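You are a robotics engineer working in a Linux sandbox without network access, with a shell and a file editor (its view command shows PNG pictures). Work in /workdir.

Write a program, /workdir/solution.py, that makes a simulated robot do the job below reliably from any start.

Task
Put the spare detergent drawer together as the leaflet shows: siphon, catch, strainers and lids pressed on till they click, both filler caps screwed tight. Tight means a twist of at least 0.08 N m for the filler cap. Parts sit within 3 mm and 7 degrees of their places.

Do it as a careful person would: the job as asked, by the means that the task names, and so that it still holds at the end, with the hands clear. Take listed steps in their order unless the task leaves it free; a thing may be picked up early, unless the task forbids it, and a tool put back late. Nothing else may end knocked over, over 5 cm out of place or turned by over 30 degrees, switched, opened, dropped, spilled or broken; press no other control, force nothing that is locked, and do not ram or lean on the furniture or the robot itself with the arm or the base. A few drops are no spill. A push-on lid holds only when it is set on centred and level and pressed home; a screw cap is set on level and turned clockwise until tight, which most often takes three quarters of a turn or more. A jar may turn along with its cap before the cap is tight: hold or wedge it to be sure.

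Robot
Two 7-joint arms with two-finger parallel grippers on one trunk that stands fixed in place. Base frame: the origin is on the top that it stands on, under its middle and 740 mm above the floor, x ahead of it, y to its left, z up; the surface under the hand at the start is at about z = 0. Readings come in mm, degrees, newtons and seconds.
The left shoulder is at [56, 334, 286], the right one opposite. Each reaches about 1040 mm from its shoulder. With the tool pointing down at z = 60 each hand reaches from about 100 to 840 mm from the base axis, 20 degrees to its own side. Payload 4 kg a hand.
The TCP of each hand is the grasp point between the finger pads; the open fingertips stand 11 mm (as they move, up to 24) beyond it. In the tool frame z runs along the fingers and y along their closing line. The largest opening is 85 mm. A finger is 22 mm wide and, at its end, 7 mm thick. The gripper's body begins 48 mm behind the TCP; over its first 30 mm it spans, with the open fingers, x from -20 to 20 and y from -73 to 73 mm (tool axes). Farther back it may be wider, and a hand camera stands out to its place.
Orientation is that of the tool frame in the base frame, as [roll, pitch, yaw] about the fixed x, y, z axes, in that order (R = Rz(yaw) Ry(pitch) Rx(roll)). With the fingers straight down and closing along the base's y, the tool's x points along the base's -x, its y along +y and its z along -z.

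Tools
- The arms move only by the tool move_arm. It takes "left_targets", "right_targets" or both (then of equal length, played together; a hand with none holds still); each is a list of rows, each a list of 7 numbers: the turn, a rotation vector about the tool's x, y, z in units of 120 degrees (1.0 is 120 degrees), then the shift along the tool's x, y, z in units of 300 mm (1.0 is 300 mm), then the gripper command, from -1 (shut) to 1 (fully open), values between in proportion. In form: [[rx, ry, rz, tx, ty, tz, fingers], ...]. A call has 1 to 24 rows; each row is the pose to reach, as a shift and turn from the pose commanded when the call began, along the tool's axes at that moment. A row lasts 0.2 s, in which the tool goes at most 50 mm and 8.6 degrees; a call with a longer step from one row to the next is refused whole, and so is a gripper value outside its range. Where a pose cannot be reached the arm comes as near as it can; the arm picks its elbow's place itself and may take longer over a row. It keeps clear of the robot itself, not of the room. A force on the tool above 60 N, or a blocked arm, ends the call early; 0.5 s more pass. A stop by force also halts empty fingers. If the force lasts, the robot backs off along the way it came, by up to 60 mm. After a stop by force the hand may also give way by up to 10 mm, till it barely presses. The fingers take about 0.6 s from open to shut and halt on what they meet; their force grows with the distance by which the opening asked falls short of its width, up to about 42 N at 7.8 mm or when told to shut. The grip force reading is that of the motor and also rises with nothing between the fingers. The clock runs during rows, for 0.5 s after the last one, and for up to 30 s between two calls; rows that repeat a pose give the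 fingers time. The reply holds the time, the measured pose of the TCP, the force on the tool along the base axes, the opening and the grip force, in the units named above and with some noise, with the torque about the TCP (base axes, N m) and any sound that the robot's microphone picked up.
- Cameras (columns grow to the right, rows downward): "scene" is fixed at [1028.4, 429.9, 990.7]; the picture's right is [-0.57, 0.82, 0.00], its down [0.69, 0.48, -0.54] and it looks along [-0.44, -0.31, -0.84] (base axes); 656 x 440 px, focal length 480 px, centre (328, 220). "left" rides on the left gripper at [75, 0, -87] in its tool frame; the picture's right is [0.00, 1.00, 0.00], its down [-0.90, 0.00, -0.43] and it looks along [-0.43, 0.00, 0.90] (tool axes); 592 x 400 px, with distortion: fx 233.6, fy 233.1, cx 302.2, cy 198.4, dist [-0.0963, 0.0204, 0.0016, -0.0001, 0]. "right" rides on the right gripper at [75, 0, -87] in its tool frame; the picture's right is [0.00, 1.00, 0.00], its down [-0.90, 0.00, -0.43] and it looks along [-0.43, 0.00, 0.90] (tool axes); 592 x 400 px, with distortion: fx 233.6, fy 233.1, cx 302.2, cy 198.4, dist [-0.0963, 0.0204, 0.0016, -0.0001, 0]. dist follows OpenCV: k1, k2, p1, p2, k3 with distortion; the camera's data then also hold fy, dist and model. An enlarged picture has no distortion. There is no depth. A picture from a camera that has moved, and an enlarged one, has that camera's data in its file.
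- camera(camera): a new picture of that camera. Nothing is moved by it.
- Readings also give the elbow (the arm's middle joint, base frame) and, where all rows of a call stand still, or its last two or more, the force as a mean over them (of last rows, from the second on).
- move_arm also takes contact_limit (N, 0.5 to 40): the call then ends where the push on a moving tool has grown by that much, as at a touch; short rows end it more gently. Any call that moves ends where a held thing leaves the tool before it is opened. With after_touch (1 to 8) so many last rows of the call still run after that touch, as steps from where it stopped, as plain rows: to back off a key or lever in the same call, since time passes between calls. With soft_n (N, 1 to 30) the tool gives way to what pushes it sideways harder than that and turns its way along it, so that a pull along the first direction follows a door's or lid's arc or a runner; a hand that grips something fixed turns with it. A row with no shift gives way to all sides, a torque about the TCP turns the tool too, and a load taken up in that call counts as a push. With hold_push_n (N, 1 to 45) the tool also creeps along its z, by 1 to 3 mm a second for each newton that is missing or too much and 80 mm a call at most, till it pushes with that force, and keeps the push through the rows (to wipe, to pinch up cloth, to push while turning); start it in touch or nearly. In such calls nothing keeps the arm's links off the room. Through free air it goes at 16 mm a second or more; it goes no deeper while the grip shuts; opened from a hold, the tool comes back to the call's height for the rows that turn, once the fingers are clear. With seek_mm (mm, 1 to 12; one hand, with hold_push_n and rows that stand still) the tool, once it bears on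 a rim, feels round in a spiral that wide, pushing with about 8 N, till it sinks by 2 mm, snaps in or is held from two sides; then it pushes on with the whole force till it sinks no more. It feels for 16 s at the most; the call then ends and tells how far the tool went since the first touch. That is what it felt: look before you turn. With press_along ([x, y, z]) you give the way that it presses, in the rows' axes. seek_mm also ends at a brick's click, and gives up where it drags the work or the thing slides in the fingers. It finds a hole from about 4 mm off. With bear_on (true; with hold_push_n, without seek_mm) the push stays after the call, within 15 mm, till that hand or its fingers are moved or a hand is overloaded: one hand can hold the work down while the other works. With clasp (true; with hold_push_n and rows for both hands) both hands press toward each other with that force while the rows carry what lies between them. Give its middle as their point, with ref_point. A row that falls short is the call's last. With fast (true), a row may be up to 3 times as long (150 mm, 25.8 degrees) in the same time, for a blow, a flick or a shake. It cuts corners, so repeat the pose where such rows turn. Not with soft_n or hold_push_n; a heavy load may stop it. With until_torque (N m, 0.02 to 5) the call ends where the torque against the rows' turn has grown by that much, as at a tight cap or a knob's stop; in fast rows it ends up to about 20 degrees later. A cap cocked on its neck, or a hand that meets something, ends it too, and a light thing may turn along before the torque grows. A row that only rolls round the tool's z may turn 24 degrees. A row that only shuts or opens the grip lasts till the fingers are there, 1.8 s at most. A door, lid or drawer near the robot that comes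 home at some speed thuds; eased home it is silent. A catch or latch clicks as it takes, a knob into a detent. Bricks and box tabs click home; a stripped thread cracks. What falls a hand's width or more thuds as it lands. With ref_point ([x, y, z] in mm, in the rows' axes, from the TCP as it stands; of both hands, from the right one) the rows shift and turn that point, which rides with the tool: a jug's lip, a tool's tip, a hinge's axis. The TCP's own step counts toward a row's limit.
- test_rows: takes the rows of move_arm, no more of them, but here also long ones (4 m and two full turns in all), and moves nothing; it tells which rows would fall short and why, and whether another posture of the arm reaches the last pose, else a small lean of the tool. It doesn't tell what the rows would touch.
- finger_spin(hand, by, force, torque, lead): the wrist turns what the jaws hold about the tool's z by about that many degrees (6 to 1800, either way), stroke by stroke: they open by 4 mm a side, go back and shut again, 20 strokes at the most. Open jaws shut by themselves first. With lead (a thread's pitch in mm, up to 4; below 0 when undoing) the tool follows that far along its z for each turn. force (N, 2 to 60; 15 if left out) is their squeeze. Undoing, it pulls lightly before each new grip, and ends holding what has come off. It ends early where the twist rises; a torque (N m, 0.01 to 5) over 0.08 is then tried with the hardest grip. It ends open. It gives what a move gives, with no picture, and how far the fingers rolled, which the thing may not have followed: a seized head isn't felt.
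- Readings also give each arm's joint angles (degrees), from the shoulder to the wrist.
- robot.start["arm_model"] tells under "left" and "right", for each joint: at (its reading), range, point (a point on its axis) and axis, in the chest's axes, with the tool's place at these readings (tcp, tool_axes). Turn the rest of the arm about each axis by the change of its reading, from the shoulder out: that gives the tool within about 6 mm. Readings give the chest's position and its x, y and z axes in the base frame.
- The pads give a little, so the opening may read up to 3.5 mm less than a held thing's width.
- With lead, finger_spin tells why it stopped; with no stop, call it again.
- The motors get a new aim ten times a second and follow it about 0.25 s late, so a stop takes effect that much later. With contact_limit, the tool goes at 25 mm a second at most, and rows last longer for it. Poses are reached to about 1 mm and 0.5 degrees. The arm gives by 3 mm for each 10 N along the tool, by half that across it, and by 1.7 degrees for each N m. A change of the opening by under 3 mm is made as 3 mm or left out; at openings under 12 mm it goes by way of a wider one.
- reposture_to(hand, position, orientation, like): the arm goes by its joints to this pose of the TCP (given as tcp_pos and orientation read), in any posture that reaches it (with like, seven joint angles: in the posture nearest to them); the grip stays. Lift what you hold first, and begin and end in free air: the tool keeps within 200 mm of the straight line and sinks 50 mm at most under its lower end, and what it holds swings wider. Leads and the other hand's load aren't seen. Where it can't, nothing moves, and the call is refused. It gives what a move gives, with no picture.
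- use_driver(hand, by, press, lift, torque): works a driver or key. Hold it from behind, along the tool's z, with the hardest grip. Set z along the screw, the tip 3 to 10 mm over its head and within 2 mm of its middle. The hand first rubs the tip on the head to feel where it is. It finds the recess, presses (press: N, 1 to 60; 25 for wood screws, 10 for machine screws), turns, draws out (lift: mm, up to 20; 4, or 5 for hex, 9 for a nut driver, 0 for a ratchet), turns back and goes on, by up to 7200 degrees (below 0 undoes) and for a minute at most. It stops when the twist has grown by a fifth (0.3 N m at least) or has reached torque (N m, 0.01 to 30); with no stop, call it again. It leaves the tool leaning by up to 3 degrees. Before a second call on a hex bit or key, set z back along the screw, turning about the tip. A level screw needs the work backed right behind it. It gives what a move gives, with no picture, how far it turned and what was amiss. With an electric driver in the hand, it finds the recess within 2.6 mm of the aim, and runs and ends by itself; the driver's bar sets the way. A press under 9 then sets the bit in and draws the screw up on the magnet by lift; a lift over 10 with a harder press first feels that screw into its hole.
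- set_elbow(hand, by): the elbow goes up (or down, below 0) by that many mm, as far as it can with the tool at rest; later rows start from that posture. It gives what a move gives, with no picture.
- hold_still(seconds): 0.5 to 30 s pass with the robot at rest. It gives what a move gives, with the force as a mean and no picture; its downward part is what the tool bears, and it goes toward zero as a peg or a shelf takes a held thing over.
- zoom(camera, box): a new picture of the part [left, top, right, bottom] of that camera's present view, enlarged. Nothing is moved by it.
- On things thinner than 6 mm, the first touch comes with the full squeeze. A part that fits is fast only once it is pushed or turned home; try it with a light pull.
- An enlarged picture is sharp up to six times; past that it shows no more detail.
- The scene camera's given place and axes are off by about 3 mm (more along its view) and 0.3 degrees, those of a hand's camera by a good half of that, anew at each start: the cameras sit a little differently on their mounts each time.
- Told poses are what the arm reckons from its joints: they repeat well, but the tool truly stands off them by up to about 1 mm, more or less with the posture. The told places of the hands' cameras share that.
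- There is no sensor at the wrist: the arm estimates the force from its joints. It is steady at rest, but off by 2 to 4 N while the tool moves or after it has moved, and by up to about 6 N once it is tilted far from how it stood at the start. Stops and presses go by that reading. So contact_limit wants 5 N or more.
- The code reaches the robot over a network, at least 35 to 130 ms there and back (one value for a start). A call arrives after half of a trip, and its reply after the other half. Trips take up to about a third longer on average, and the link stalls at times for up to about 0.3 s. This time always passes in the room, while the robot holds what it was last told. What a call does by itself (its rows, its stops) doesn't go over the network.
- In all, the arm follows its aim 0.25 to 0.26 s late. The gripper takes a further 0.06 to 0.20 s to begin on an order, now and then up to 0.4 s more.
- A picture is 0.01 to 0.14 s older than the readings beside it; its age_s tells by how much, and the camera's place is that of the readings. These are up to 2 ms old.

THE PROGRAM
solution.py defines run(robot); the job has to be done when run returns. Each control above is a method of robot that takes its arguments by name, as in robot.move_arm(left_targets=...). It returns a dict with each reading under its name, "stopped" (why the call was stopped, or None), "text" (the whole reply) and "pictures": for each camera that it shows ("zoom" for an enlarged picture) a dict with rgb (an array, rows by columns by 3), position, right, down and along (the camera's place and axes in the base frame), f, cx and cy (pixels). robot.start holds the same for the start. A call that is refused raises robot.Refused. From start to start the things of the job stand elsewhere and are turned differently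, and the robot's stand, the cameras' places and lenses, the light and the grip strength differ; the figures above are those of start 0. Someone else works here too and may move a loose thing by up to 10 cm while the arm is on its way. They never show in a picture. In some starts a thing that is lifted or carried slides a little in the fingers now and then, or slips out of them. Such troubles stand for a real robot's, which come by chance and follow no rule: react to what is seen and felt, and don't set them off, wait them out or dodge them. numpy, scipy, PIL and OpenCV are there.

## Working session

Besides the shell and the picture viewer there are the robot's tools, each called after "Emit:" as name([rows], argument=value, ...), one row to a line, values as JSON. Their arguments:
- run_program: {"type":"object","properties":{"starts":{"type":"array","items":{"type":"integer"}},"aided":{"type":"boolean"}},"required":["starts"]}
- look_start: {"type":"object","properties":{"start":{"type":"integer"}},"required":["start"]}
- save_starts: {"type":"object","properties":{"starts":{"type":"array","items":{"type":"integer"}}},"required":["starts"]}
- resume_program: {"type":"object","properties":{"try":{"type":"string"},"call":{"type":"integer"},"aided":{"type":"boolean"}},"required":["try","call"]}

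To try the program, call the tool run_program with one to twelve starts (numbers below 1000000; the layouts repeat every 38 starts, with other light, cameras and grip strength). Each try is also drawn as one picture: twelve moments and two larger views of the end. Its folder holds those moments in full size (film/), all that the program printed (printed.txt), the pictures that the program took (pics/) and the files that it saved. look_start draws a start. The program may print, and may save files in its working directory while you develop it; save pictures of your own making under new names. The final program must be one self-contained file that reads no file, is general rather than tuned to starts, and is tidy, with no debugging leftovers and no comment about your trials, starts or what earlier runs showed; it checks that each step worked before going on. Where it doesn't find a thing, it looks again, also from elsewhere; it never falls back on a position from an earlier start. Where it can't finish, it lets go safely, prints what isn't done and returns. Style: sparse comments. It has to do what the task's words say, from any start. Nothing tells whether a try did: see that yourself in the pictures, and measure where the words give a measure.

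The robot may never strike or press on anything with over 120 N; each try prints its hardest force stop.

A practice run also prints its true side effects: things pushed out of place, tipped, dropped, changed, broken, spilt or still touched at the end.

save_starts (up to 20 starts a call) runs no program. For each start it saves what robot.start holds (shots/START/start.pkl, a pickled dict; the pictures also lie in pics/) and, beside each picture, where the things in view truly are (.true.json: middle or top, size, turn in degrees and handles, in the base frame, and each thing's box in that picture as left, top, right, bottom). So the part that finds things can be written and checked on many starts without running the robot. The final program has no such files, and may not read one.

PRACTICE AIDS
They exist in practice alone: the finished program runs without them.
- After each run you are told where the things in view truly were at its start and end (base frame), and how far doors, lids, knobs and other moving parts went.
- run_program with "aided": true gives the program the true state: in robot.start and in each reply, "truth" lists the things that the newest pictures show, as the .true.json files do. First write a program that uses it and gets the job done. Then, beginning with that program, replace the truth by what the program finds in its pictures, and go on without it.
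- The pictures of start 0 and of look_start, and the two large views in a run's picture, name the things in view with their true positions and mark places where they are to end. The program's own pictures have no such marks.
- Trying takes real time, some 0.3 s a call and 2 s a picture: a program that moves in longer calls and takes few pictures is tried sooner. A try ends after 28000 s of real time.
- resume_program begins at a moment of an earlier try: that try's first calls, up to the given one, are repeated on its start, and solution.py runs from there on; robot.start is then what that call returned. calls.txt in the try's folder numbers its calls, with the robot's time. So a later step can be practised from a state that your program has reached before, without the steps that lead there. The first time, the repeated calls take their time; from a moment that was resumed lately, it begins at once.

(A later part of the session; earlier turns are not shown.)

```bash
cd /workdir && cat src/f_plan.py src/g_search.py
```

```text
# ---------------------------------------------------------------- free space and routes

TRAVEL = 98.0  # height that clears every part
OVERHEAD = Boxes(*zip(block(3000, (-150, 2000), (810, 1500)).box))
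SWIVELS = np.array([-50.0, -30, -15, 0, 15, 30, 50])


def lowest(boxes):
    return -boxes.beyond(-Z[None])[:, 0]


def raised(tools, height):
    """Tool poses lifted by a height, on a way that is square to the fingers' closing line."""
    up = Z - tools[..., :3, 1] * tools[..., 2:3, 1]
    return shifted(tools, np.asarray(height)[..., None] * up / up[..., 2:])


class Room:
    """What is known to stand in the way."""

    def __init__(self, hands, leaflet, things):
        self.hands, self.leaflet, self.things = hands, leaflet, things
        self.clutter, self.table = [], [hand.arm.shoulder[:2] for hand in hands]
        lean = turn(Y, -13.8)
        mast = [block((-118, 68), 58, (78, 102)), block((-230, -50), 160, (720, 920)),
                Solid(block(38, 38, (0, 680)).points @ lean.T + (-12, 0, 95), axes=lean)]
        self.mast = Shape(mast + [lathe([(110, 0), (110, 80)])], step=200)
        self.fixtures = Boxes(*zip(*(solid.box for solid in mast))) + balls([(0, 0, z) for z in (10, 35, 60)], 53)
        for hand in hands:
            column = [np.r_[hand.arm.shoulder[:2], z] for z in range(10, 240, 30)]
            self.fixtures += balls(column + [hand.arm.shoulder], [50] * len(column) + [70])
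        self.floor_plan = np.empty((0, 2))
        for hand in hands:
            self.widen(hand.arm.shoulder[None], 110)
            self.widen(hand.body(hand.q).poses[0, :, :3, 3], 75)

    def widen(self, points, radius):
        """Walls lie outside the convex outline of all that stands in the room."""
        discs = (points[:, None, :2] + circle(2 * radius, 0, sides=12)[:, :2]).reshape(-1, 2)
        hull = ConvexHull(np.r_[self.floor_plan, discs])
        self.floor_plan = hull.points[hull.vertices]
        self.outward, self.extent = np.c_[hull.equations[:, :2], np.zeros(len(hull.equations))], -hull.equations[:, 2]

    def take_in(self, thing):
        """A thing that lies on the table shows that there is table, and room round it."""
        if thing is self.leaflet:
            self.widen(apply(thing.T, thing.shape.corners), 1)
        elif thing.tumbled:
            back = self.leaflet.T[:3, 1]  # it may have rolled right up to the wall there
            excess = max(thing.middle @ back + 90 - (self.floor_plan @ back[:2]).max(), 0)
            if thing.trust > SURE:
                self.widen(thing.middle[None] - excess * back, 90)
        else:
            self.widen(thing.middle[None], 90 if thing.last_seen is not None else 130)
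            self.table.append(thing.middle[:2])

    def wall_gap(self, boxes, bold=True):
        """The gap to that outline; if bold, it lies farther out on the side from which the leaflet is read."""
        leeway = 130 * (1 - self.outward @ self.leaflet.T[:3, 1]) if bold and self.leaflet.known else 0
        return (self.extent + leeway - boxes.beyond(self.outward)).min(1)

    def tall(self):
        """The robot's own trunk, the leaflet, and the room above it, where a shelf may hang on the wall."""
        if not self.leaflet.known:
            return self.fixtures + OVERHEAD.at(pose(p=-1000 * Y))
        return self.fixtures + (self.leaflet.shape.boxes.at(np.eye(4), 6) + OVERHEAD).at(self.leaflet.T)

    def obstacles(self, *without, clutter=True):
        standing = [t for t in self.things if t.known and t not in without and not t.carried]
        return sum([t.shape.boxes.at(t.T) for t in standing] + self.clutter * clutter, self.tall())

    def screens(self, without=()):
        """The shapes and poses of what may hide a thing from a camera."""
        known = [t for t in self.things + [self.leaflet] if t.known and t not in without]
        return [(t.shape, t.T) for t in known] + [(self.mast, np.eye(4))]

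    def gap(self, hand, q, fixed):
        body = hand.body(q)
        return np.minimum.reduce([body.gap(fixed), self.wall_gap(body) + 15, lowest(body) - 70])

    def other_arm(self, hand, margin):
        body = hand.other.body(hand.other.q)
        return Boxes(body.poses[0], body.half, body.margin + margin)

    def postures(self, hand, tools, ends=None):
        """Cost and joint angles of the best posture for each tool pose, from which its end can be reached."""
        arm, count = hand.arm, len(tools)
        swivel = np.tile(SWIVELS, count)
        cost, q = 0.012 * np.abs(swivel), None
        for T in (tools,) if ends is None else (ends, tools):
            last, q = q, arm.postures(np.repeat(T, len(SWIVELS), 0), swivel)
            room = np.minimum(arm.room(q), np.minimum(q[:, 3], np.abs(q[:, 5])) - 6)
            cost += np.where(room < 4, np.inf, 0.004 * np.maximum(22 - room, 0) ** 2)
            cost[np.abs(q - (q if last is None else last))[:, 3:].max(1) > 60] = np.inf
            live = np.flatnonzero(np.isfinite(cost))
            if len(live):
                links = arm.links(q[live])[0]
                gap = np.minimum.reduce([links.gap(self.tall()), self.wall_gap(links), lowest(links) - 80])
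                cost[live] += np.where(gap < 0, np.inf, 0.03 * np.maximum(15 - gap, 0) ** 2)
                cost[live] -= 0.03 * np.minimum(self.wall_gap(links, False), 0)
            gap = gripper_boxes(40).at(T).gap(self.fixtures, 30.0)
            risk = np.where(gap < (-3 if T is tools else -20), np.inf, 0.012 * (30 - gap) ** 2)
            for missed in hand.missed:
                apart = np.linalg.norm(T[:, :3, 3] - missed[:3, 3], axis=1) / 70 + angle_between(T, missed) / 40
                risk += 8 * np.exp(-apart ** 2)
            cost += np.repeat(risk, len(SWIVELS))
        cost += 0.004 * np.abs(q - hand.q).max(1)
        best = cost.reshape(count, -1).argmin(1) + len(SWIVELS) * np.arange(count)
        return cost[best], q[best]

    def route(self, hand, goal):
        """Postures to pass through on the way to the goal, or None: a lazy search over via points."""
        arm, fixed = hand.arm, self.obstacles() + self.other_arm(hand, 15)
        ends = np.array([hand.q, goal])
        end_gaps, end_tools = self.gap(hand, ends, fixed), arm.forward(ends)[2]
        if end_gaps[1] < -3:
            return None
        random = np.random.default_rng(0)
        raised = [arm.follow(ends, shifted(end_tools, height * Z), 6)[0] for height in (60, 150, 280)]
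        between = ends[0] + random.uniform(size=(150, 1)) * (ends[1] - ends[0])
        between += random.normal(size=(150, 7)) * (20, 15, 15, 20, 20, 20, 15) - (0, 10, 0, 15, 0, 0, 0)
        vias = np.vstack(raised + [ends * (1, 0, 1, 0.8, 1, 1, 1), between])
        nodes = np.r_[ends, vias[(arm.room(vias) > 5) & (self.gap(hand, vias, fixed) > 14)][:45]]
        lengths = np.abs(nodes[:, None] - nodes).max(-1) + 20
        checked = set()

        def is_clear(a, b):
            path = nodes[a] + np.linspace(0, 1, int(lengths[a, b] / 1.5))[:, None] * (nodes[b] - nodes[a])
            away = np.linalg.norm(arm.forward(path)[2][:, None, :3, 3] - end_tools[:, :3, 3], axis=-1)
            return (self.gap(hand, path, fixed) > np.minimum(14, (end_gaps - 2 + 0.15 * away).min(1))).all()

        while len(checked) < 200:
            before, chain = dijkstra(lengths, indices=0, return_predecessors=True)[1], [1]
            if before[1] < 0:
                break
            while chain[0]:
                chain.insert(0, before[chain[0]])
            for a, b in zip(chain, chain[1:]):
                if (a, b) not in checked:
                    checked.add((a, b))
                    if not is_clear(a, b):
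                        lengths[a, b] = lengths[b, a] = 0
                        break
            else:
                return nodes[chain[1:]]
        return None

    def refuges(self, hand, avoid):
        """High postures of a hand, on its own side, that keep well away from some boxes; the nearest first."""
        random = np.random.default_rng(0)
        upright = random.uniform((-170, -20, 0, 20, 0, 50, 0), (170, 20, 0, 100, 0, 100, 0), (1500, 7))
        q = hand.q + random.uniform(size=upright.shape) ** 0.7 * (upright - hand.q) * (1, 1, 1, 1, 1, 1, 0)
        q = np.clip(q, hand.arm.limits[:, 0] + 12, hand.arm.limits[:, 1] - 12)
        q = q[(self.gap(hand, q, self.tall()) > 14) & (lowest(hand.body(q)) > 200)]
        gap = hand.body(q).gap(avoid, 120.0)
        side = hand.arm.forward(q)[2][:, 1, 3] * np.sign(hand.arm.shoulder[1])
        cost = np.abs(q - hand.q).max(1) - 1.2 * gap + 6 * np.maximum(25 - gap, 0) + 0.5 * np.maximum(120 - side, 0)
        return q[np.argsort(cost)]


# ---------------------------------------------------------------- choosing grasps

def cheapest(costs, count):
    order = np.argsort(costs)[:count]
    return order[np.isfinite(costs[order])]


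def feasible(offers, limit=np.inf):
    return any((offer.cost < limit).any() for offer in offers)


class Offers:
    """For each grasp of a thing at a pose: what it costs a hand, over all symmetric turns of the thing."""

    def __init__(self, room, hand, thing, T, grasps, tilt_cost=0.025, most_tilt=61, squeeze=0.0):
        turns = T @ thing.kind.symmetries
        tools = turns[:, None] @ grasps.poses
        tilt = np.degrees(np.arccos(np.clip(-tools[..., 2, 2], -1, 1)))
        cost, rise = np.where(tilt < most_tilt, tilt_cost * tilt, np.inf), np.zeros(tilt.shape)
        obstacles, slack = room.obstacles(thing), 0 if grasps is thing.kind.grasps else 2.5
        foot = lowest(thing.shape.boxes.at(turns)).max()
        for width in np.unique(grasps.widths):
            live = np.nonzero(np.isfinite(cost) & (grasps.widths == width))
            if len(live[0]):
                gripper = gripper_boxes(width).at(tools[live])
                low = lowest(gripper)
                gap = np.minimum(gripper.gap(obstacles), room.wall_gap(gripper) + 4 * slack)
                narrow = 1.5 * np.exp(-gap.clip(-3) / 2.5) + 8 * (gap < -slack)
                cost[live] += np.where(np.minimum(gap + squeeze, low - 0.2) < -slack, np.inf, narrow)
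                rise[live] = TRAVEL - np.minimum(low, foot)
        live, self.q = np.nonzero(np.isfinite(cost)), np.zeros(cost.shape + (7,))
        if len(live[0]):
            extra, self.q[live] = room.postures(hand, raised(tools[live], rise[live]), tools[live])
            cost[live] += extra
        best = cost.argmin(0), np.arange(len(grasps.poses))
        self.hand, self.grasps, self.cost = hand, grasps, cost[best]
        self.turn, self.rise, self.q = thing.kind.symmetries[best[0]], rise[best], self.q[best]


class Leg:
    """The next stretch of a part's way: which hand and grasp, and where it goes from there."""

    def __init__(self, cost, take, index, give=None, target=None, meeting=None):
        self.cost, self.take, self.index, self.give = cost, take, index, give
        self.target, self.meeting = target, meeting


def best_leg(legs):
    return min((leg for leg in legs if leg and np.isfinite(leg.cost)), key=lambda leg: leg.cost, default=None)


class Planner:
    """Finds a way to a part's seat: straight, by way of the other hand, or by way of the table."""

    HANDOVER, RELAY, DEAD_END = 7.0, 12.0, 100.0

    def __init__(self, room, part, failures=0):
        self.room, self.part, self.failures = room, part, failures
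        # random extra costs, so that other grasps are tried after a failure
        self.whims = np.random.default_rng(failures).uniform(0, min(failures, 4) * 1.5, len(part.kind.grasps.costs))
        self.seats = {hand: self.at_seat(hand, part.kind.grasps) for hand in room.hands}

    def takes(self):
        part = self.part
        return self.in_hand(part.base) if part.carried else self.at_rest(part.T, PLAY - LEAST_PLAY)

    def can_seat(self, awkward=15):
        """Whether a hand reaches the seat; an awkward reach counts only at every other attempt."""
        return feasible(self.seats.values(), np.inf if self.failures % 2 else awkward)

    def can_take(self, T=None):
        """Whether a hand can take the part, here or at a pose; awkward grasps are given up if they keep failing."""
        limit = 25 if self.failures > 3 and self.failures % 2 == 0 else np.inf
        return feasible(self.takes if T is None else self.at_rest(T), limit)

    def is_cramped(self):
        return not feasible(self.takes, 12)

    def at_seat(self, hand, grasps):
        most_tilt = 10 if self.part.joint == 'screw' else 55
        return Offers(self.room, hand, self.part, self.part.home, grasps, 0.08, most_tilt)

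    def at_rest(self, T, squeeze=0.0):
        room, part = self.room, self.part
        offers = [Offers(room, hand, part, T, part.kind.grasps, squeeze=squeeze) for hand in room.hands]
        for offer in offers:
            offer.cost = offer.cost + offer.grasps.costs + self.whims
        return offers

    def in_hand(self, hand):
        """The grasp that a hand truly has, as an offer."""
        grasps = Grasps([(inverse(self.part.local), int(round(hand.opening)), 0.0)])
        return [types.SimpleNamespace(hand=hand, grasps=grasps, cost=np.zeros(1))]

    def next_leg(self, by_table=False):
        best = self.onward(self.takes, True)
        least = min(take.cost.min() for take in self.takes)
        if by_table:
            best = best_leg(self.relays(True)) or best
        elif best is None or best.cost > least + self.RELAY + 8:
            best = best_leg([best, *self.relays()])
        if best is None or best.cost > self.DEAD_END:
            best = best_leg([best, *self.relays(True)])
        if best is None:
            raise Trouble(f'there is no way to bring the {self.part.name} to its place')
        return best

    def onward(self, takes, with_meeting):
        """The best leg that goes straight to the seat or into the other hand."""
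        legs = []
        for take in takes:
            own = take.grasps is not self.part.kind.grasps
            give = self.at_seat(take.hand, take.grasps) if own else self.seats[take.hand]
            cost = take.cost + give.cost + 0.5 * take.grasps.costs
            legs.append(Leg(cost.min(), take, cost.argmin(), give))
        best = best_leg(legs)
        pairs = sorted((pair for take in takes for pair in self.pairs(take)), key=lambda pair: pair[0])
        for cost, take, index, grasp, width in pairs[:10]:
            if best and cost >= best.cost:
                break
            meeting = self.meeting(take, index, grasp, width) if with_meeting else True
            if meeting:
                return Leg(cost, take, index, meeting=meeting)
        return best

    def pairs(self, take):
        """Grasps for the two hands that leave each other room and do not quite face each other."""
        seat, turns = self.seats[take.hand.other], self.part.kind.symmetries
        turns = turns[::max(1, len(turns) // 4)] if len(take.cost) > 1 else turns
        second = seat.cost + 1.5 * seat.grasps.costs + self.whims
        best = cheapest(second, 24)
        for width in np.unique(seat.grasps.widths[best]):
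            rows = best[seat.grasps.widths[best] == width]
            grasps = (turns @ seat.grasps.poses[rows, None]).reshape(-1, 4, 4)
            for i in cheapest(take.cost, 24):
                own = take.grasps.poses[i]
                gap = gripper_boxes(width).at(grasps).gap(gripper_boxes(take.grasps.widths[i]).at(own))
                facing = np.degrees(np.arccos(np.clip(grasps[:, :3, 2] @ own[:3, 2], -1, 1)))
                cost = np.repeat(second[rows], len(turns)) + 3 * np.exp(-gap / 4) + 0.1 * np.maximum(facing - 125, 0)
                for k in np.flatnonzero((gap > 1.5) & (facing < 153)):
                    yield self.HANDOVER + take.cost[i] + cost[k], take, i, grasps[k], width

    def meeting(self, take, index, grasp, width):
        """Postures in which the second hand can come to its grasp on the part that the first one holds."""
        room, first, second = self.room, take.hand, take.hand.other
        own = take.grasps.poses[index]
        turns = Rotation.random(2500, random_state=0).as_matrix()
        turns = turns[((turns @ own[:3, 2])[:, 2] < -0.1) & ((turns @ grasp[:3, 2])[:, 2] < -0.1)]
        if not len(turns):
            return None
        held = np.tile(np.eye(4), (len(turns), 1, 1))
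        held[:, :3, :3] = turns
        held[:, :3, 3] = np.random.default_rng(0).uniform((170, -180, 150), (460, 180, 300), (len(turns), 3))
        giving, taking = held @ own, held @ grasp
        cost_a, qa = room.postures(first, giving, giving @ pose(p=-70 * Z))
        cost_b, qb = room.postures(second, taking @ pose(p=-70 * Z), taking)
        cost, obstacles = cost_a + cost_b + 0.01 * held[:, 2, 3], room.obstacles(self.part)
        for k in cheapest(cost, 60):
            a = gripper_boxes(take.grasps.widths[index]).at(giving[k]) + self.part.shape.boxes.at(held[k])
            b = gripper_boxes(width).at(taking[k])
            links_a, links_b = first.arm.links(qa[k])[0], second.arm.links(qb[k])[0]
            apart = min(links_b.gap(Boxes(links_a.poses[0], links_a.half, links_a.margin) + a), links_a.gap(b))
            if min(apart, (a + b).gap(obstacles), lowest(a + b) - 85, room.wall_gap(a + b)) > 15:
                return types.SimpleNamespace(giving=giving[k], first=qa[k], second=qb[k], grasp=grasp, width=width)
        return None

    def free_spots(self, obstacles, radius, count):
        """Roomy spots on the table that both hands reach."""
        room = self.room
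        footprint = Delaunay(np.array(room.table))
        spots = np.array(list(itertools.product(range(120, 640, 20), range(-440, 441, 20), [0])), float)
        spots = spots[footprint.find_simplex(spots[:, :2]) >= 0]
        space = balls(spots[:, None] + 20 * Z, 0).gap(obstacles, 150.0) - radius
        far = np.max([np.linalg.norm(spots - hand.arm.shoulder * (1, 1, 0), axis=1) for hand in room.hands], 0)
        worth = np.minimum(space, 70) - 0.4 * np.maximum(far - 480, 0)
        worth[space <= -0.5 * radius] = -np.inf
        for _ in range(count):
            spot = spots[worth.argmax()]
            worth[np.linalg.norm(spots - spot, axis=1) < 110] = -np.inf
            yield spot

    def has_room(self, T, gap=12):
        return self.part.shape.boxes.at(T).gap(self.room.obstacles(self.part)).min() > gap

    def carry(self, T, most_tilt=61):
        """The best leg that takes the part to a pose."""
        legs = []
        for take in self.takes:
            give = Offers(self.room, take.hand, self.part, T, take.grasps, most_tilt=most_tilt)
            cost = take.cost + give.cost + self.RELAY
            legs.append(Leg(cost.min(), take, cost.argmin(), give, T))
        return best_leg(legs)

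    def relays(self, any_way=False):
        """Legs that set the part down on a free spot from which it is easier to go on."""
        part, kind = self.part, self.part.kind
        lying = min(kind.rests, key=lambda rest: np.abs(rest[2, :3] @ kind.symmetries[:, :3, :3]
                                                        - part.T[2, :3]).sum(1).min())
        rests = [lying] + [rest for rest in kind.rests if rest is not lying and (rest[2, 2] > 0.99 or any_way)]
        for spot, rest in itertools.product(self.free_spots(self.room.obstacles(part), part.shape.reach, 3), rests):
            for yaw in range(0, 360 // kind.turns if rest[2, 2] > 0.99 else 360, 60):
                T = pose(turn(Z, yaw), spot) @ rest
                if self.has_room(T) and (leg := self.carry(T)):
                    onward = self.onward(self.at_rest(T), False)
                    leg.cost += onward.cost if onward else self.DEAD_END
                    yield leg

    def pouring(self, stood):
        """A leg to a free spot, the tool poses that tip a vessel over one end there, and the spot."""
        room, shape = self.room, self.part.shape
        spots = np.roll(list(self.free_spots(room.obstacles() + shape.boxes.at(stood), 60, 8)), -self.failures, 0)
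        for low, spot, pitch, end in itertools.product((30, 75), spots, (140, 125), (shape.low[1], shape.high[1])):
            tipping = np.array([pose(turn(X, np.sign(end) * (less - pitch)), height * Z)
                                for less, height in ((60, TRAVEL + 60), (60, low + 20), (30, low + 10), (0, low))])
            ways = [pose(turn(Z, yaw), spot) @ tipping @ pose(p=(0, -end, -shape.high[2])) for yaw in range(0, 360, 20)]
            legs = [(self.carry(way[-1], 86), way) for way in ways if self.has_room(way)]
            for leg, way in sorted((pair for pair in legs if pair[0]), key=lambda pair: pair[0].cost):
                give, i = leg.give, leg.index
                tools = way @ give.turn[i] @ give.grasps.poses[i]
                q, reached = give.hand.arm.follow(np.tile(give.q[i], (len(way), 1)), tools, 8)
                body = give.hand.arm.links(q)[0] + gripper_boxes(give.grasps.widths[i]).at(tools)
                if reached.all() and np.minimum(body.gap(room.obstacles(self.part)), room.wall_gap(body)).min() > 8:
                    return leg, tools, spot
        raise Trouble(f'the {self.part.name} cannot be emptied')


# ---------------------------------------------------------------- spotting things by their colour

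SIGHT = 750.0  # mm within which a hand's camera is trusted to find a part


def table_grid(step, x=(-160, 1100), y=(-1100, 1100)):
    return np.stack(np.meshgrid(np.arange(*x, step), np.arange(*y, step), 0.0), -1).reshape(-1, 3)


def table_balance(view):
    """The gains that make the table grey 100; it is colder than the pale things on it."""
    spots = table_grid(10, (100, 560), (-450, 450))
    colours = view.colours(view.project(spots[view.sees(spots)]), 1.5)
    a, b = chroma(colours)
    plain = np.hypot(a - np.median(a), b - np.median(b)) < 0.2
    low, high = np.percentile((a - b)[plain], (10, 45))
    return 100 / np.median(colours[plain & (a - b >= low) & (a - b <= high)], 0)


def probes(shape, eye, depth, count=28):
    """Pairs of points just inside and just outside a shape's outline."""
    at, _, out, length, rim = shape.edges_from(eye)
    pairs = at[:, None] + out[:, None] * [[-depth], [depth]]
    covered = shape.hides(eye, (2 * pairs - eye).reshape(-1, 3), slack=0).reshape(-1, 2)
    run = np.cumsum(length * (rim & covered[:, 0] & ~covered[:, 1]) + 1e-9)
    return pairs[np.searchsorted(run, (np.arange(count) + 0.5) / count * run[-1])]


def probe_depth(kind):
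    return max(3.0, kind.shape.reach / 14)


@functools.cache
def probe_table(kind, way):
    """The probes of a thing that lies in one of its ways, for all slopes and bearings of the line of sight."""
    rest, shape = kind.rests[way], kind.coloured
    eyes = [[shape.middle + 700 * rest[:3, :3].T @ turn(Z, bearing) @ turn(Y, slope) @ Z
             for bearing in range(10, 370, 20)] for slope in range(7, 75, 15)]
    return apply(rest, [[probes(shape, eye, probe_depth(kind)) for eye in row] for row in eyes]).astype(np.float32)


def sample(image, pixels):
    flat = np.asarray(pixels, np.float32).reshape(-1, 2)
    rows = np.resize(flat, (len(flat) // 1000 + 1, 1000, 2))
    values = cv2.remap(image, rows, None, cv2.INTER_LINEAR, borderValue=np.nan)
    return values.ravel()[:len(flat)].reshape(pixels.shape[:-1])


def clearness(likeness, needed):
    """How evenly the pairs of probes have the colour inside and not outside; hidden probes are NaN."""
    worth = np.clip(3 * (likeness[..., 0] - likeness[..., 1]), 0, 1)
    count = np.isfinite(worth).sum(-1)
    mean, square = (np.nansum(worth ** k, -1) / np.maximum(count, 1) for k in (1, 2))
    return (mean - 0.5 * np.sqrt(np.maximum(square - mean ** 2, 0))) * np.clip(count / needed, 0, 1) ** 1.5


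def uncovered(view, others):
    """The pixels that show the table or things not yet known."""
    pixels = np.stack(np.meshgrid(*(np.arange(1, n, 3) for n in view.size)), -1)
    seen = view.sees(view.on_level(pixels.reshape(-1, 2), 2), others).reshape(pixels.shape[:2])
    seen = cv2.resize(seen.astype(np.uint8), view.size, interpolation=cv2.INTER_NEAREST)
    return cv2.erode(seen, np.ones((3, 3))) > 0


def colour_map(kind, view, mask):
    """How much each pixel has a kind's colour, and the same averaged over the kind's size."""
    size = kind.shape.reach * view.f / view.eye[2]
    likeness = kind.tint(cv2.GaussianBlur(view.rgb, (0, 0), 0.22 * probe_depth(kind)))
    if kind.tint is white:
        levels = np.clip(np.where(mask, likeness, 0) * 100 + 100, 0, 255).astype(np.uint8)
        likeness -= cv2.medianBlur(levels, 2 * min(int(1.5 * size), 100) + 1) / np.float32(100) - 1
    likeness = np.clip(likeness, 0, 1)
    return np.where(mask, likeness, np.nan), cv2.GaussianBlur(np.minimum(likeness, 0.4) * mask, (0, 0), 0.4 * size)


def sightings(kind, views, masks, ways=1, most=8, level=0.0):
    """Poses on a level at which the views show a kind's colour in its outline, the clearest first."""
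    depth, reach = probe_depth(kind), kind.shape.reach
    maps = [colour_map(kind, view, mask) for view, mask in zip(views, masks)]
    spots = table_grid(1.3 * depth) + level * Z
    spots = spots[np.min([np.linalg.norm(spots - view.eye, axis=1) for view in views], 0) < SIGHT + reach]
    if not len(spots):
        return []
    middles = spots + apply(kind.rests[0], kind.shape.middle)
    mass = np.nansum([sample(blobs, view.project(middles)) for view, (_, blobs) in zip(views, maps)], 0)
    spots = spots[np.argsort(-mass)[:np.clip((mass > 0.04).sum(), 1, 5000)]].astype(np.float32)
    found = []
    for way, rest in enumerate(kind.rests[:ways]):
        period = 360 / kind.turns if abs(rest[2, 2]) > 0.99 else 360
        yaws = np.linspace(0, period, 1 if period < 20 else int(period * reach / (80 * depth)), endpoint=False)
        sights = [unit(view.eye - spots - apply(rest, kind.shape.middle)) for view in views]
        scores = []
        for yaw in yaws:
            samples = []
            for view, sight, (likeness, _) in zip(views, sights, maps):
                slope = np.minimum(np.degrees(np.arccos(sight[:, 2])) // 15, 4).astype(int)
                bearing = ((np.degrees(np.arctan2(sight[:, 1], sight[:, 0])) - yaw) // 20 % 18).astype(int)
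                pairs = probe_table(kind, way)[slope, bearing].reshape(len(spots), -1, 3) @ turn(Z, -yaw)
                samples.append(sample(likeness, view.project(pairs + spots[:, None])))
            scores.append(clearness(np.concatenate(samples, 1).reshape(len(spots), -1, 2), 10 + 10 * len(views)))
        scores = np.array(scores)
        for _ in range(most):
            k, i = np.unravel_index(scores.argmax(), scores.shape)
            if scores[k, i] < 0.2:
                break
            found.append((scores[k, i], pose(turn(Z, yaws[k]), spots[i]) @ rest))
            alike = np.abs((yaws - yaws[k] + period / 2) % period - period / 2) < 45
            close = np.linalg.norm(spots - spots[i], axis=1) < reach
            scores[close & (alike[:, None] | (scores < 0.6 * scores[k, i]))] = 0
    return [T for _, T in sorted(found, key=lambda pair: -pair[0])[:most]]


def stands_out(kind, T, views, others, vessel=None):
    """How clearly the views show a kind's colour within its outline at a pose; a vessel round it tints its edges."""
    samples, depth = [], probe_depth(kind) * (2.2 if vessel else 0.7)
    beside = [(shape, at) for shape, at in others if not vessel or shape is not vessel.shape]
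    for view in views:
        pairs = apply(T, probes(kind.coloured, apply(inverse(T), view.eye), depth, 40))
        pixels = view.project(pairs)
        seen = view.sees(pairs[:, 0], others) & view.sees(view.on_level(pixels[:, 1], pairs[:, 1, 2].min() - 1), beside)
        samples.append(np.where(seen[:, None], kind.tint(view.colours(pixels, 1.5)), np.nan))
    return clearness(np.concatenate(samples), 10 + 12 * len(views))


def hollowness(kind, T, view, others, least_facing):
    """How much darker a view shows a thing's mouth than its rim; NaN where it does not show them."""
    pairs, facing = apply(T, kind.mouth), np.sign(kind.mouth[0, 0, 2] - 1) * T[:3, 2]
    pairs = pairs[view.sees(pairs[:, 0], others) & view.sees(pairs[:, 1], others)
                  & (unit(view.eye - pairs[:, 1]) @ facing > least_facing)]
    if len(pairs) < 12:
        return np.nan
    levels = np.log(view.colours(view.project(pairs), 1).sum(-1) + 20)
    return np.median(levels[:, 0] - levels[:, 1:].min(1))
```

```bash
cd /workdir && export OPENBLAS_NUM_THREADS=1 && cat > /tmp/a.py <<'EOF'
exec(open('/workdir/dev/replay.py').read())
R='/workdir/runs/064_start531'
ims=[pic(R,n)['rgb'][:,:,::-1].astype(np.uint8) for n in (135,157)]+[cv2.imread(R+'/fit009.jpg'),cv2.imread(R+'/fit005.jpg')]
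ims=[cv2.resize(i,(592,400)) for i in ims]
sheet(ims,2,1)
for n in (135,157):
    v=View(pic(R,n)); T=v.told@inverse(CAMERA); print(n,T[:3,3],T[:3,2],T[:3,1])
EOF
python3 /tmp/a.py; cat src/e_hand.py | sed -n 1,156p
```

```text
135 [162.2  73.1 170.5] [ 0.  0. -1.] [ 1.  -0.1  0. ]
157 [162.1  72.6 105.7] [ 0.  0. -1.] [ 1.  -0.1  0. ]


# ---------------------------------------------------------------- one hand of the robot

CAMERA = pose(np.c_[Y, turn(Y, -25.5) @ -X, turn(Y, -25.5) @ Z], (75, 0, -87))


class Trouble(Exception):
    """A step did not go as planned."""


class Refusal(Trouble):
    """The robot would not make a move."""


class Hand:
    def __init__(self, robot, name):
        start = robot.start
        self.robot, self.name, self.other = robot, name, None
        self.arm = Arm(start['arm_model'][name], pose(np.array(start['chest axes']).T, start['chest position']))
        self.lens = start['pictures'][name]
        self.mount, self.balance = np.eye(4), np.ones(3)
        self.load, self.held_width = None, 0.0
        self.fingers, self.clicks, self.calibrated = 1.0, 0, False
        self.missed = []  # poses that the hand has failed to reach
        self.read(start)
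        self.aim = self.T

    def read(self, reply):
        angles, position, self.q, self.force, self.moment = (
            np.array(reply[f'{self.name}_{key}'], float)
            for key in ('orientation', 'tcp_pos', 'joint angles', 'force', 'moment'))
        self.opening = float(reply[f'{self.name}_opening'])
        self.T = pose(Rotation.from_euler('xyz', angles, degrees=True).as_matrix(), position)

    def call(self, tool, aim=None, **arguments):
        """Run a tool of the robot and keep track of the pose that it is commanded to."""
        try:
            reply = getattr(self.robot, tool)(**arguments)
        except self.robot.Refused as refusal:
            raise Refusal(f'{tool} was refused: {refusal}')
        self.read(reply)
        self.other.read(reply)
        heard = str(reply.get('heard'))
        self.clicks += ('snap' in heard or 'click' in heard) - ('pop' in heard)
        self.aim = aim if aim is not None and not reply['stopped'] and self.is_at(aim, 1.5) else self.T
        self.check_hold()
        self.other.check_hold()
        return reply

    def check_hold(self):
        if self.load and self.opening < self.held_width - 5:
            part, self.load = self.load, None
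            if part.base is self:
                part.forget()
            raise Trouble(f'the {part.name} has slipped from the {self.name} hand')

    def is_at(self, T, slack):
        return np.linalg.norm(T[:3, 3] - self.T[:3, 3]) < slack and angle_between(T, self.T) < slack

    def rows(self, T, step=40.0, stay=0):
        change = inverse(self.aim) @ T
        swing = Rotation.from_matrix(change[:3, :3]).as_rotvec(degrees=True)
        count = int(max(np.linalg.norm(change[:3, 3]) / step, np.linalg.norm(swing) / 7)) + 1
        shares = np.minimum(np.arange(1, min(count + stay, 24) + 1) / min(count, 24), 1)
        return [[*map(float, share * np.r_[swing / 120, change[:3, 3] / 300]), self.fingers] for share in shares]

    def feel(self, T, step=40.0, stay=0, **options):
        """A straight move that may end early."""
        return self.call('move_arm', T, **{f'{self.name}_targets': self.rows(T, step, stay)}, **options)

    def move(self, T, step=40.0, **options):
        reply = self.feel(T, step, **options)
        if not reply['stopped'] and not self.is_at(T, 2):
            reply = self.feel(T, step, **options)
        self.expect(reply, T)

    def approach(self, T):
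        """A move toward or among things, which ends if it meets one."""
        self.move(T, 20, contact_limit=18)

    def push(self, force, rows=7, roll=0.0, aside=0.0):
        """Press straight down with a force, perhaps rolling or shifting; the hand then still presses."""
        targets = self.rows(shifted(self.aim @ pose(turn(Z, roll)), aside), stay=rows - 1)
        return self.call('move_arm', **{f'{self.name}_targets': targets},
                         hold_push_n=force, press_along=(-self.T[2, :3]).tolist())

    def expect(self, reply, T):
        if reply['stopped'] or not self.is_at(T, 4):
            self.missed.append(T)
            raise Trouble(f'the {self.name} hand did not arrive: {reply["stopped"] or "out of reach"}')

    def set_fingers(self, opening):
        self.fingers = float(np.clip(opening / 42.5 - 1, -1, 1))

    def grip(self, opening):
        self.set_fingers(opening)
        return self.feel(self.aim)

    def swing(self, goal, splits=5):
        """Go to a posture on a straight line in joint space, in pieces that the robot accepts."""
        shares = np.linspace(0, 1, 9)[:, None]
        path = self.q + shares * (goal - self.q)
        tools = self.arm.forward(path)[2]
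        places = tools[:, :3, 3]
        bow = np.linalg.norm(places - places[0] - shares * (places[-1] - places[0]), axis=1).max()
        angles = Rotation.from_matrix(tools[-1, :3, :3]).as_euler('xyz', degrees=True)
        reply = None
        if bow < 150 and places[:, 2].min() > places[[0, -1], 2].min() - 30:
            with contextlib.suppress(Refusal):
                reply = self.call('reposture_to', tools[-1], hand=self.name, position=places[-1].tolist(),
                                  orientation=angles.tolist(), like=goal.tolist())
        if reply:
            self.expect(reply, tools[-1])
        elif splits and np.abs(goal - self.q).max() > 15:
            self.swing(path[4], splits - 1)
            self.swing(goal, splits - 1)
        else:
            self.move(tools[-1])

    def boxes(self):
        """The gripper and its load, in the tool frame."""
        gripper = gripper_boxes(int(min(max(self.opening, 0), 85)))
        return gripper + self.load.shape.boxes.at(self.load.local, 2) if self.load else gripper

    def body(self, q):
        links, T = self.arm.links(q)
        return links + self.boxes().at(T)

    def blockers(self, q=None):
        """The shapes and poses of what the arm hides from a camera."""
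        points, _, tools = self.arm.forward(self.q if q is None else q)
        T = self.T if q is None else tools[0]
        joints = [points[0, 1] * (1, 1, 0), *points[0, [1, 3, 5]], apply(T, -160 * Z)]
        limbs = [(limb_shape(round(np.linalg.norm(b - a), -1)), pose(aligned(Z, unit(b - a)), a))
                 for a, b in zip(joints, joints[1:])]
        return [(finger_shape(int(np.clip(self.opening, 0, 85))), T)] + limbs

    def look(self, points=None):
        """A picture from the hand's camera, enlarged round some points or whole."""
        size = np.array(self.lens['rgb'].shape[1::-1], float)
        low, high = np.zeros(2), size
        if points is not None:
            local = apply(inverse(self.T @ CAMERA @ self.mount), points)
            flat = np.clip(local[:, :2] / np.maximum(local[:, 2:], 1), -1.4, 1.4)
            r2 = (flat ** 2).sum(1, keepdims=True)
            bent = flat * (1 + self.lens['dist'][0] * r2 + self.lens['dist'][1] * r2 ** 2)
            pixels = np.clip(bent * self.lens['f'] + (self.lens['cx'], self.lens['cy']), 0, size)
            half = size / 2 * max((np.ptp(pixels, axis=0) / size).max(), 1 / 6)
            middle = np.clip((pixels.min(0) + pixels.max(0)) / 2, half, size - half)
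            low, high = middle - half, middle + half
        picture = self.robot.zoom(camera=self.name, box=np.r_[low, high].round(1).tolist())['pictures']['zoom']
        view = View(picture, self.mount, balance=self.balance)
        self.T = view.told @ inverse(CAMERA)
        view.blockers = self.blockers() + self.other.blockers()
        return view
```

View /tmp/m.png

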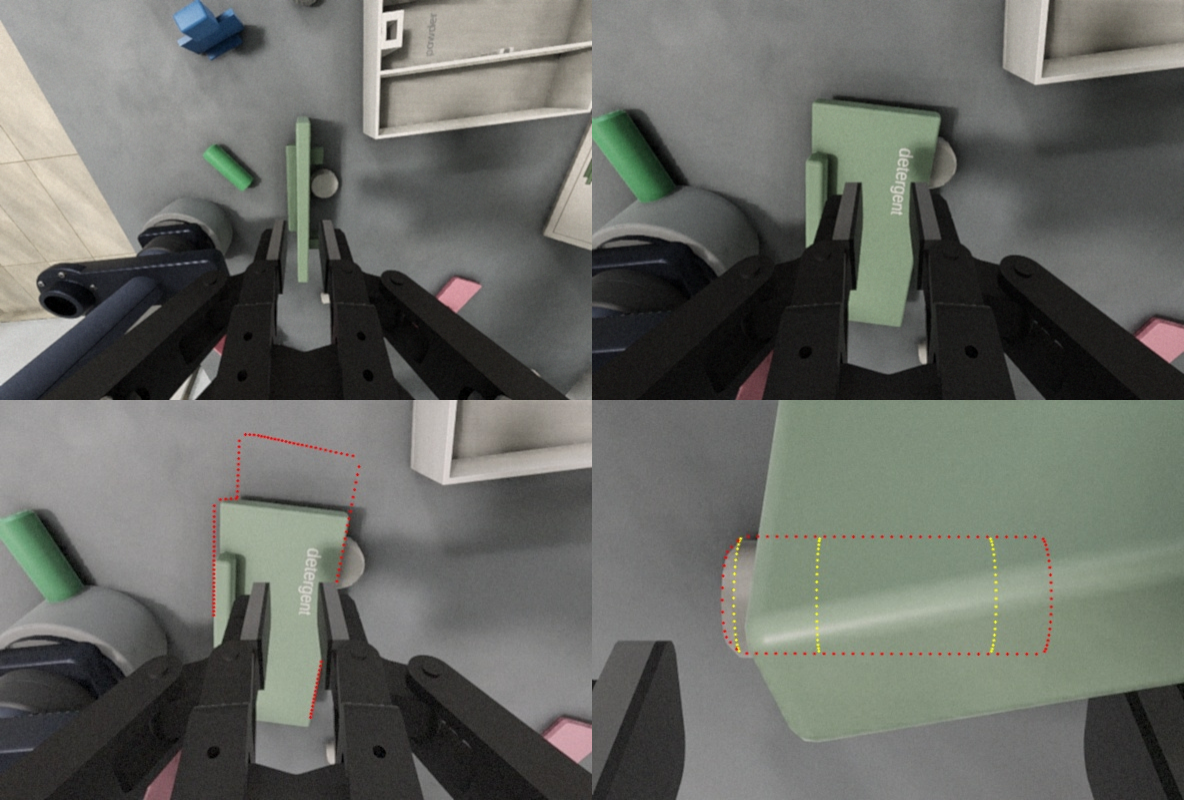

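```bash
cd /workdir && python3 - <<'EOF'
import pickle
A=pickle.load(open('runs/064_start531/truth.pkl','rb'))
last=None
for n in sorted(A):
    if n>175: break
    for t in A[n]:
        if t['name']=='drawer front':
            s=(t['centre'],t['tilt'],t.get('turn'))
            if s!=last: print(n,s)
            last=s
EOF
sed -n '100,112p' runs/064_start531/calls.txt; ./ex 064_start117 265 700 60 | cut -c1-170
```

```text
2 ([266.0, -70.0, 37.0], 0, None)
84 ([266.0, -70.0, 137.0], 0, None)
91 ([159.0, 42.0, 37.0], 0, None)
157 ([139.0, 9.0, 20.0], 86, None)
100 97.2 s zoom
101 97.8 s zoom
102 98.3 s zoom
103 98.8 s zoom
104 99.3 s zoom
105 108.5 s reposture_to
106 109.3 s move_arm
107 109.4 s zoom
108 109.7 s zoom
109 110.1 s zoom
110 110.3 s zoom
111 114.2 s reposture_to
112 116.0 s reposture_to
 268.8 EPISODE wall strainer tray
   (6 empty scans)
 360.6 scan left strainer of:0.26
 373.6 scan left strainer of:-0.05 d=[-0.9 -8.5 -0.5] a=1
   (8 empty scans)
 480.6 TROUBLE not found: strainer
 491.9 scan left strainer of:0.29
   (10 empty scans)
 639.8 scan right strainer of:0.42
 639.8 LIES strainer of [418.9 60.4 9. ] tilt 90 TRUE ([418.0, 60.0, 9.0], 90, [-2.0, 20.0])
 639.8 #728 take strainer cost 32 left
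 667.4 scan left strainer of:+0.44 d=[-0. -0.4 0. ] a=0
 680.0 fit14 low s=0.65 w=0.63 d=[ 1.4 -0. -0.1]
 686.5 GOT strainer in 418
 686.5 #754 set_down strainer cost 24 left
```

```bash
cd /workdir && grep -n "def gap" -A22 src/a_geometry.py | head -50; export OPENBLAS_NUM_THREADS=1; cat > /tmp/a.py <<'EOF'
exec(open('/workdir/dev/replay.py').read())
R='/workdir/runs/064_start117'
L=[l.split() for l in open(R+'/calls.txt')]
a=next(int(l[0]) for l in L if float(l[1])>268.8); b=728
G=groups(R,a,b); ims=[]
for g in G[:24]:
    p=pic(R,g[0]); v=View(p); im=p['rgb'][:,:,::-1].astype(np.uint8).copy(); u=v.project(np.array([[418,60,9.]]))[0]
    if np.isfinite(u).all() and abs(u).max()<2000: cv2.circle(im,(int(u[0]),int(u[1])),22,(0,0,255),1)
    cv2.putText(im,str(g[0]),(5,25),0,.9,(0,255,255),2); ims.append(im)
sheet(ims,5,.5)
EOF
python3 /tmp/a.py
```

```text
104:    def gap(self, fixed, enough=20.0):
105-        """The least gap to some fixed boxes for each member of the batch, by separating axes."""
106-        poses = self.poses.reshape(-1, len(self.half), 4, 4)
107-        least = np.full(len(poses), enough)
108-        bulk = np.linalg.norm(self.half, axis=1) + self.margin + enough
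109-        for back, half, margin in zip(inverse(fixed.poses), fixed.half, fixed.margin):
110-            t = poses[..., :3, 3] @ back[:3, :3].T + back[:3, 3]
111-            n, a = np.nonzero((np.maximum(np.abs(t) - half, 0) ** 2).sum(-1) < (bulk + margin) ** 2)
112-            if not len(n):
113-                continue
114-            t, mine = t[n, a], self.half[a]
115-            edges = np.swapaxes(back[:3, :3] @ poses[n, a, :3, :3], 1, 2)
116-            nearest = t - (np.clip((edges @ t[..., None])[..., 0], -mine, mine)[:, None] @ edges)[:, 0]
117-            axes = np.concatenate([np.broadcast_to(np.eye(3), edges.shape), edges,
118-                                   unit(np.stack([t - np.clip(t, -half, half), nearest], 1) + 1e-6)]
119-                                  + [unit(np.cross(edges, axis) + 1e-6) for axis in np.eye(3)], 1)
120-            apart = np.abs(axes @ t[..., None]) - np.abs(axes @ np.swapaxes(edges, 1, 2)) @ mine[..., None]
121-            apart = apart[..., 0] - np.abs(axes) @ half
122-            np.minimum.at(least, n, apart.max(1) - self.margin[a] - margin)
123-        return least
124-
125-
126-def balls(centres, radius):
```

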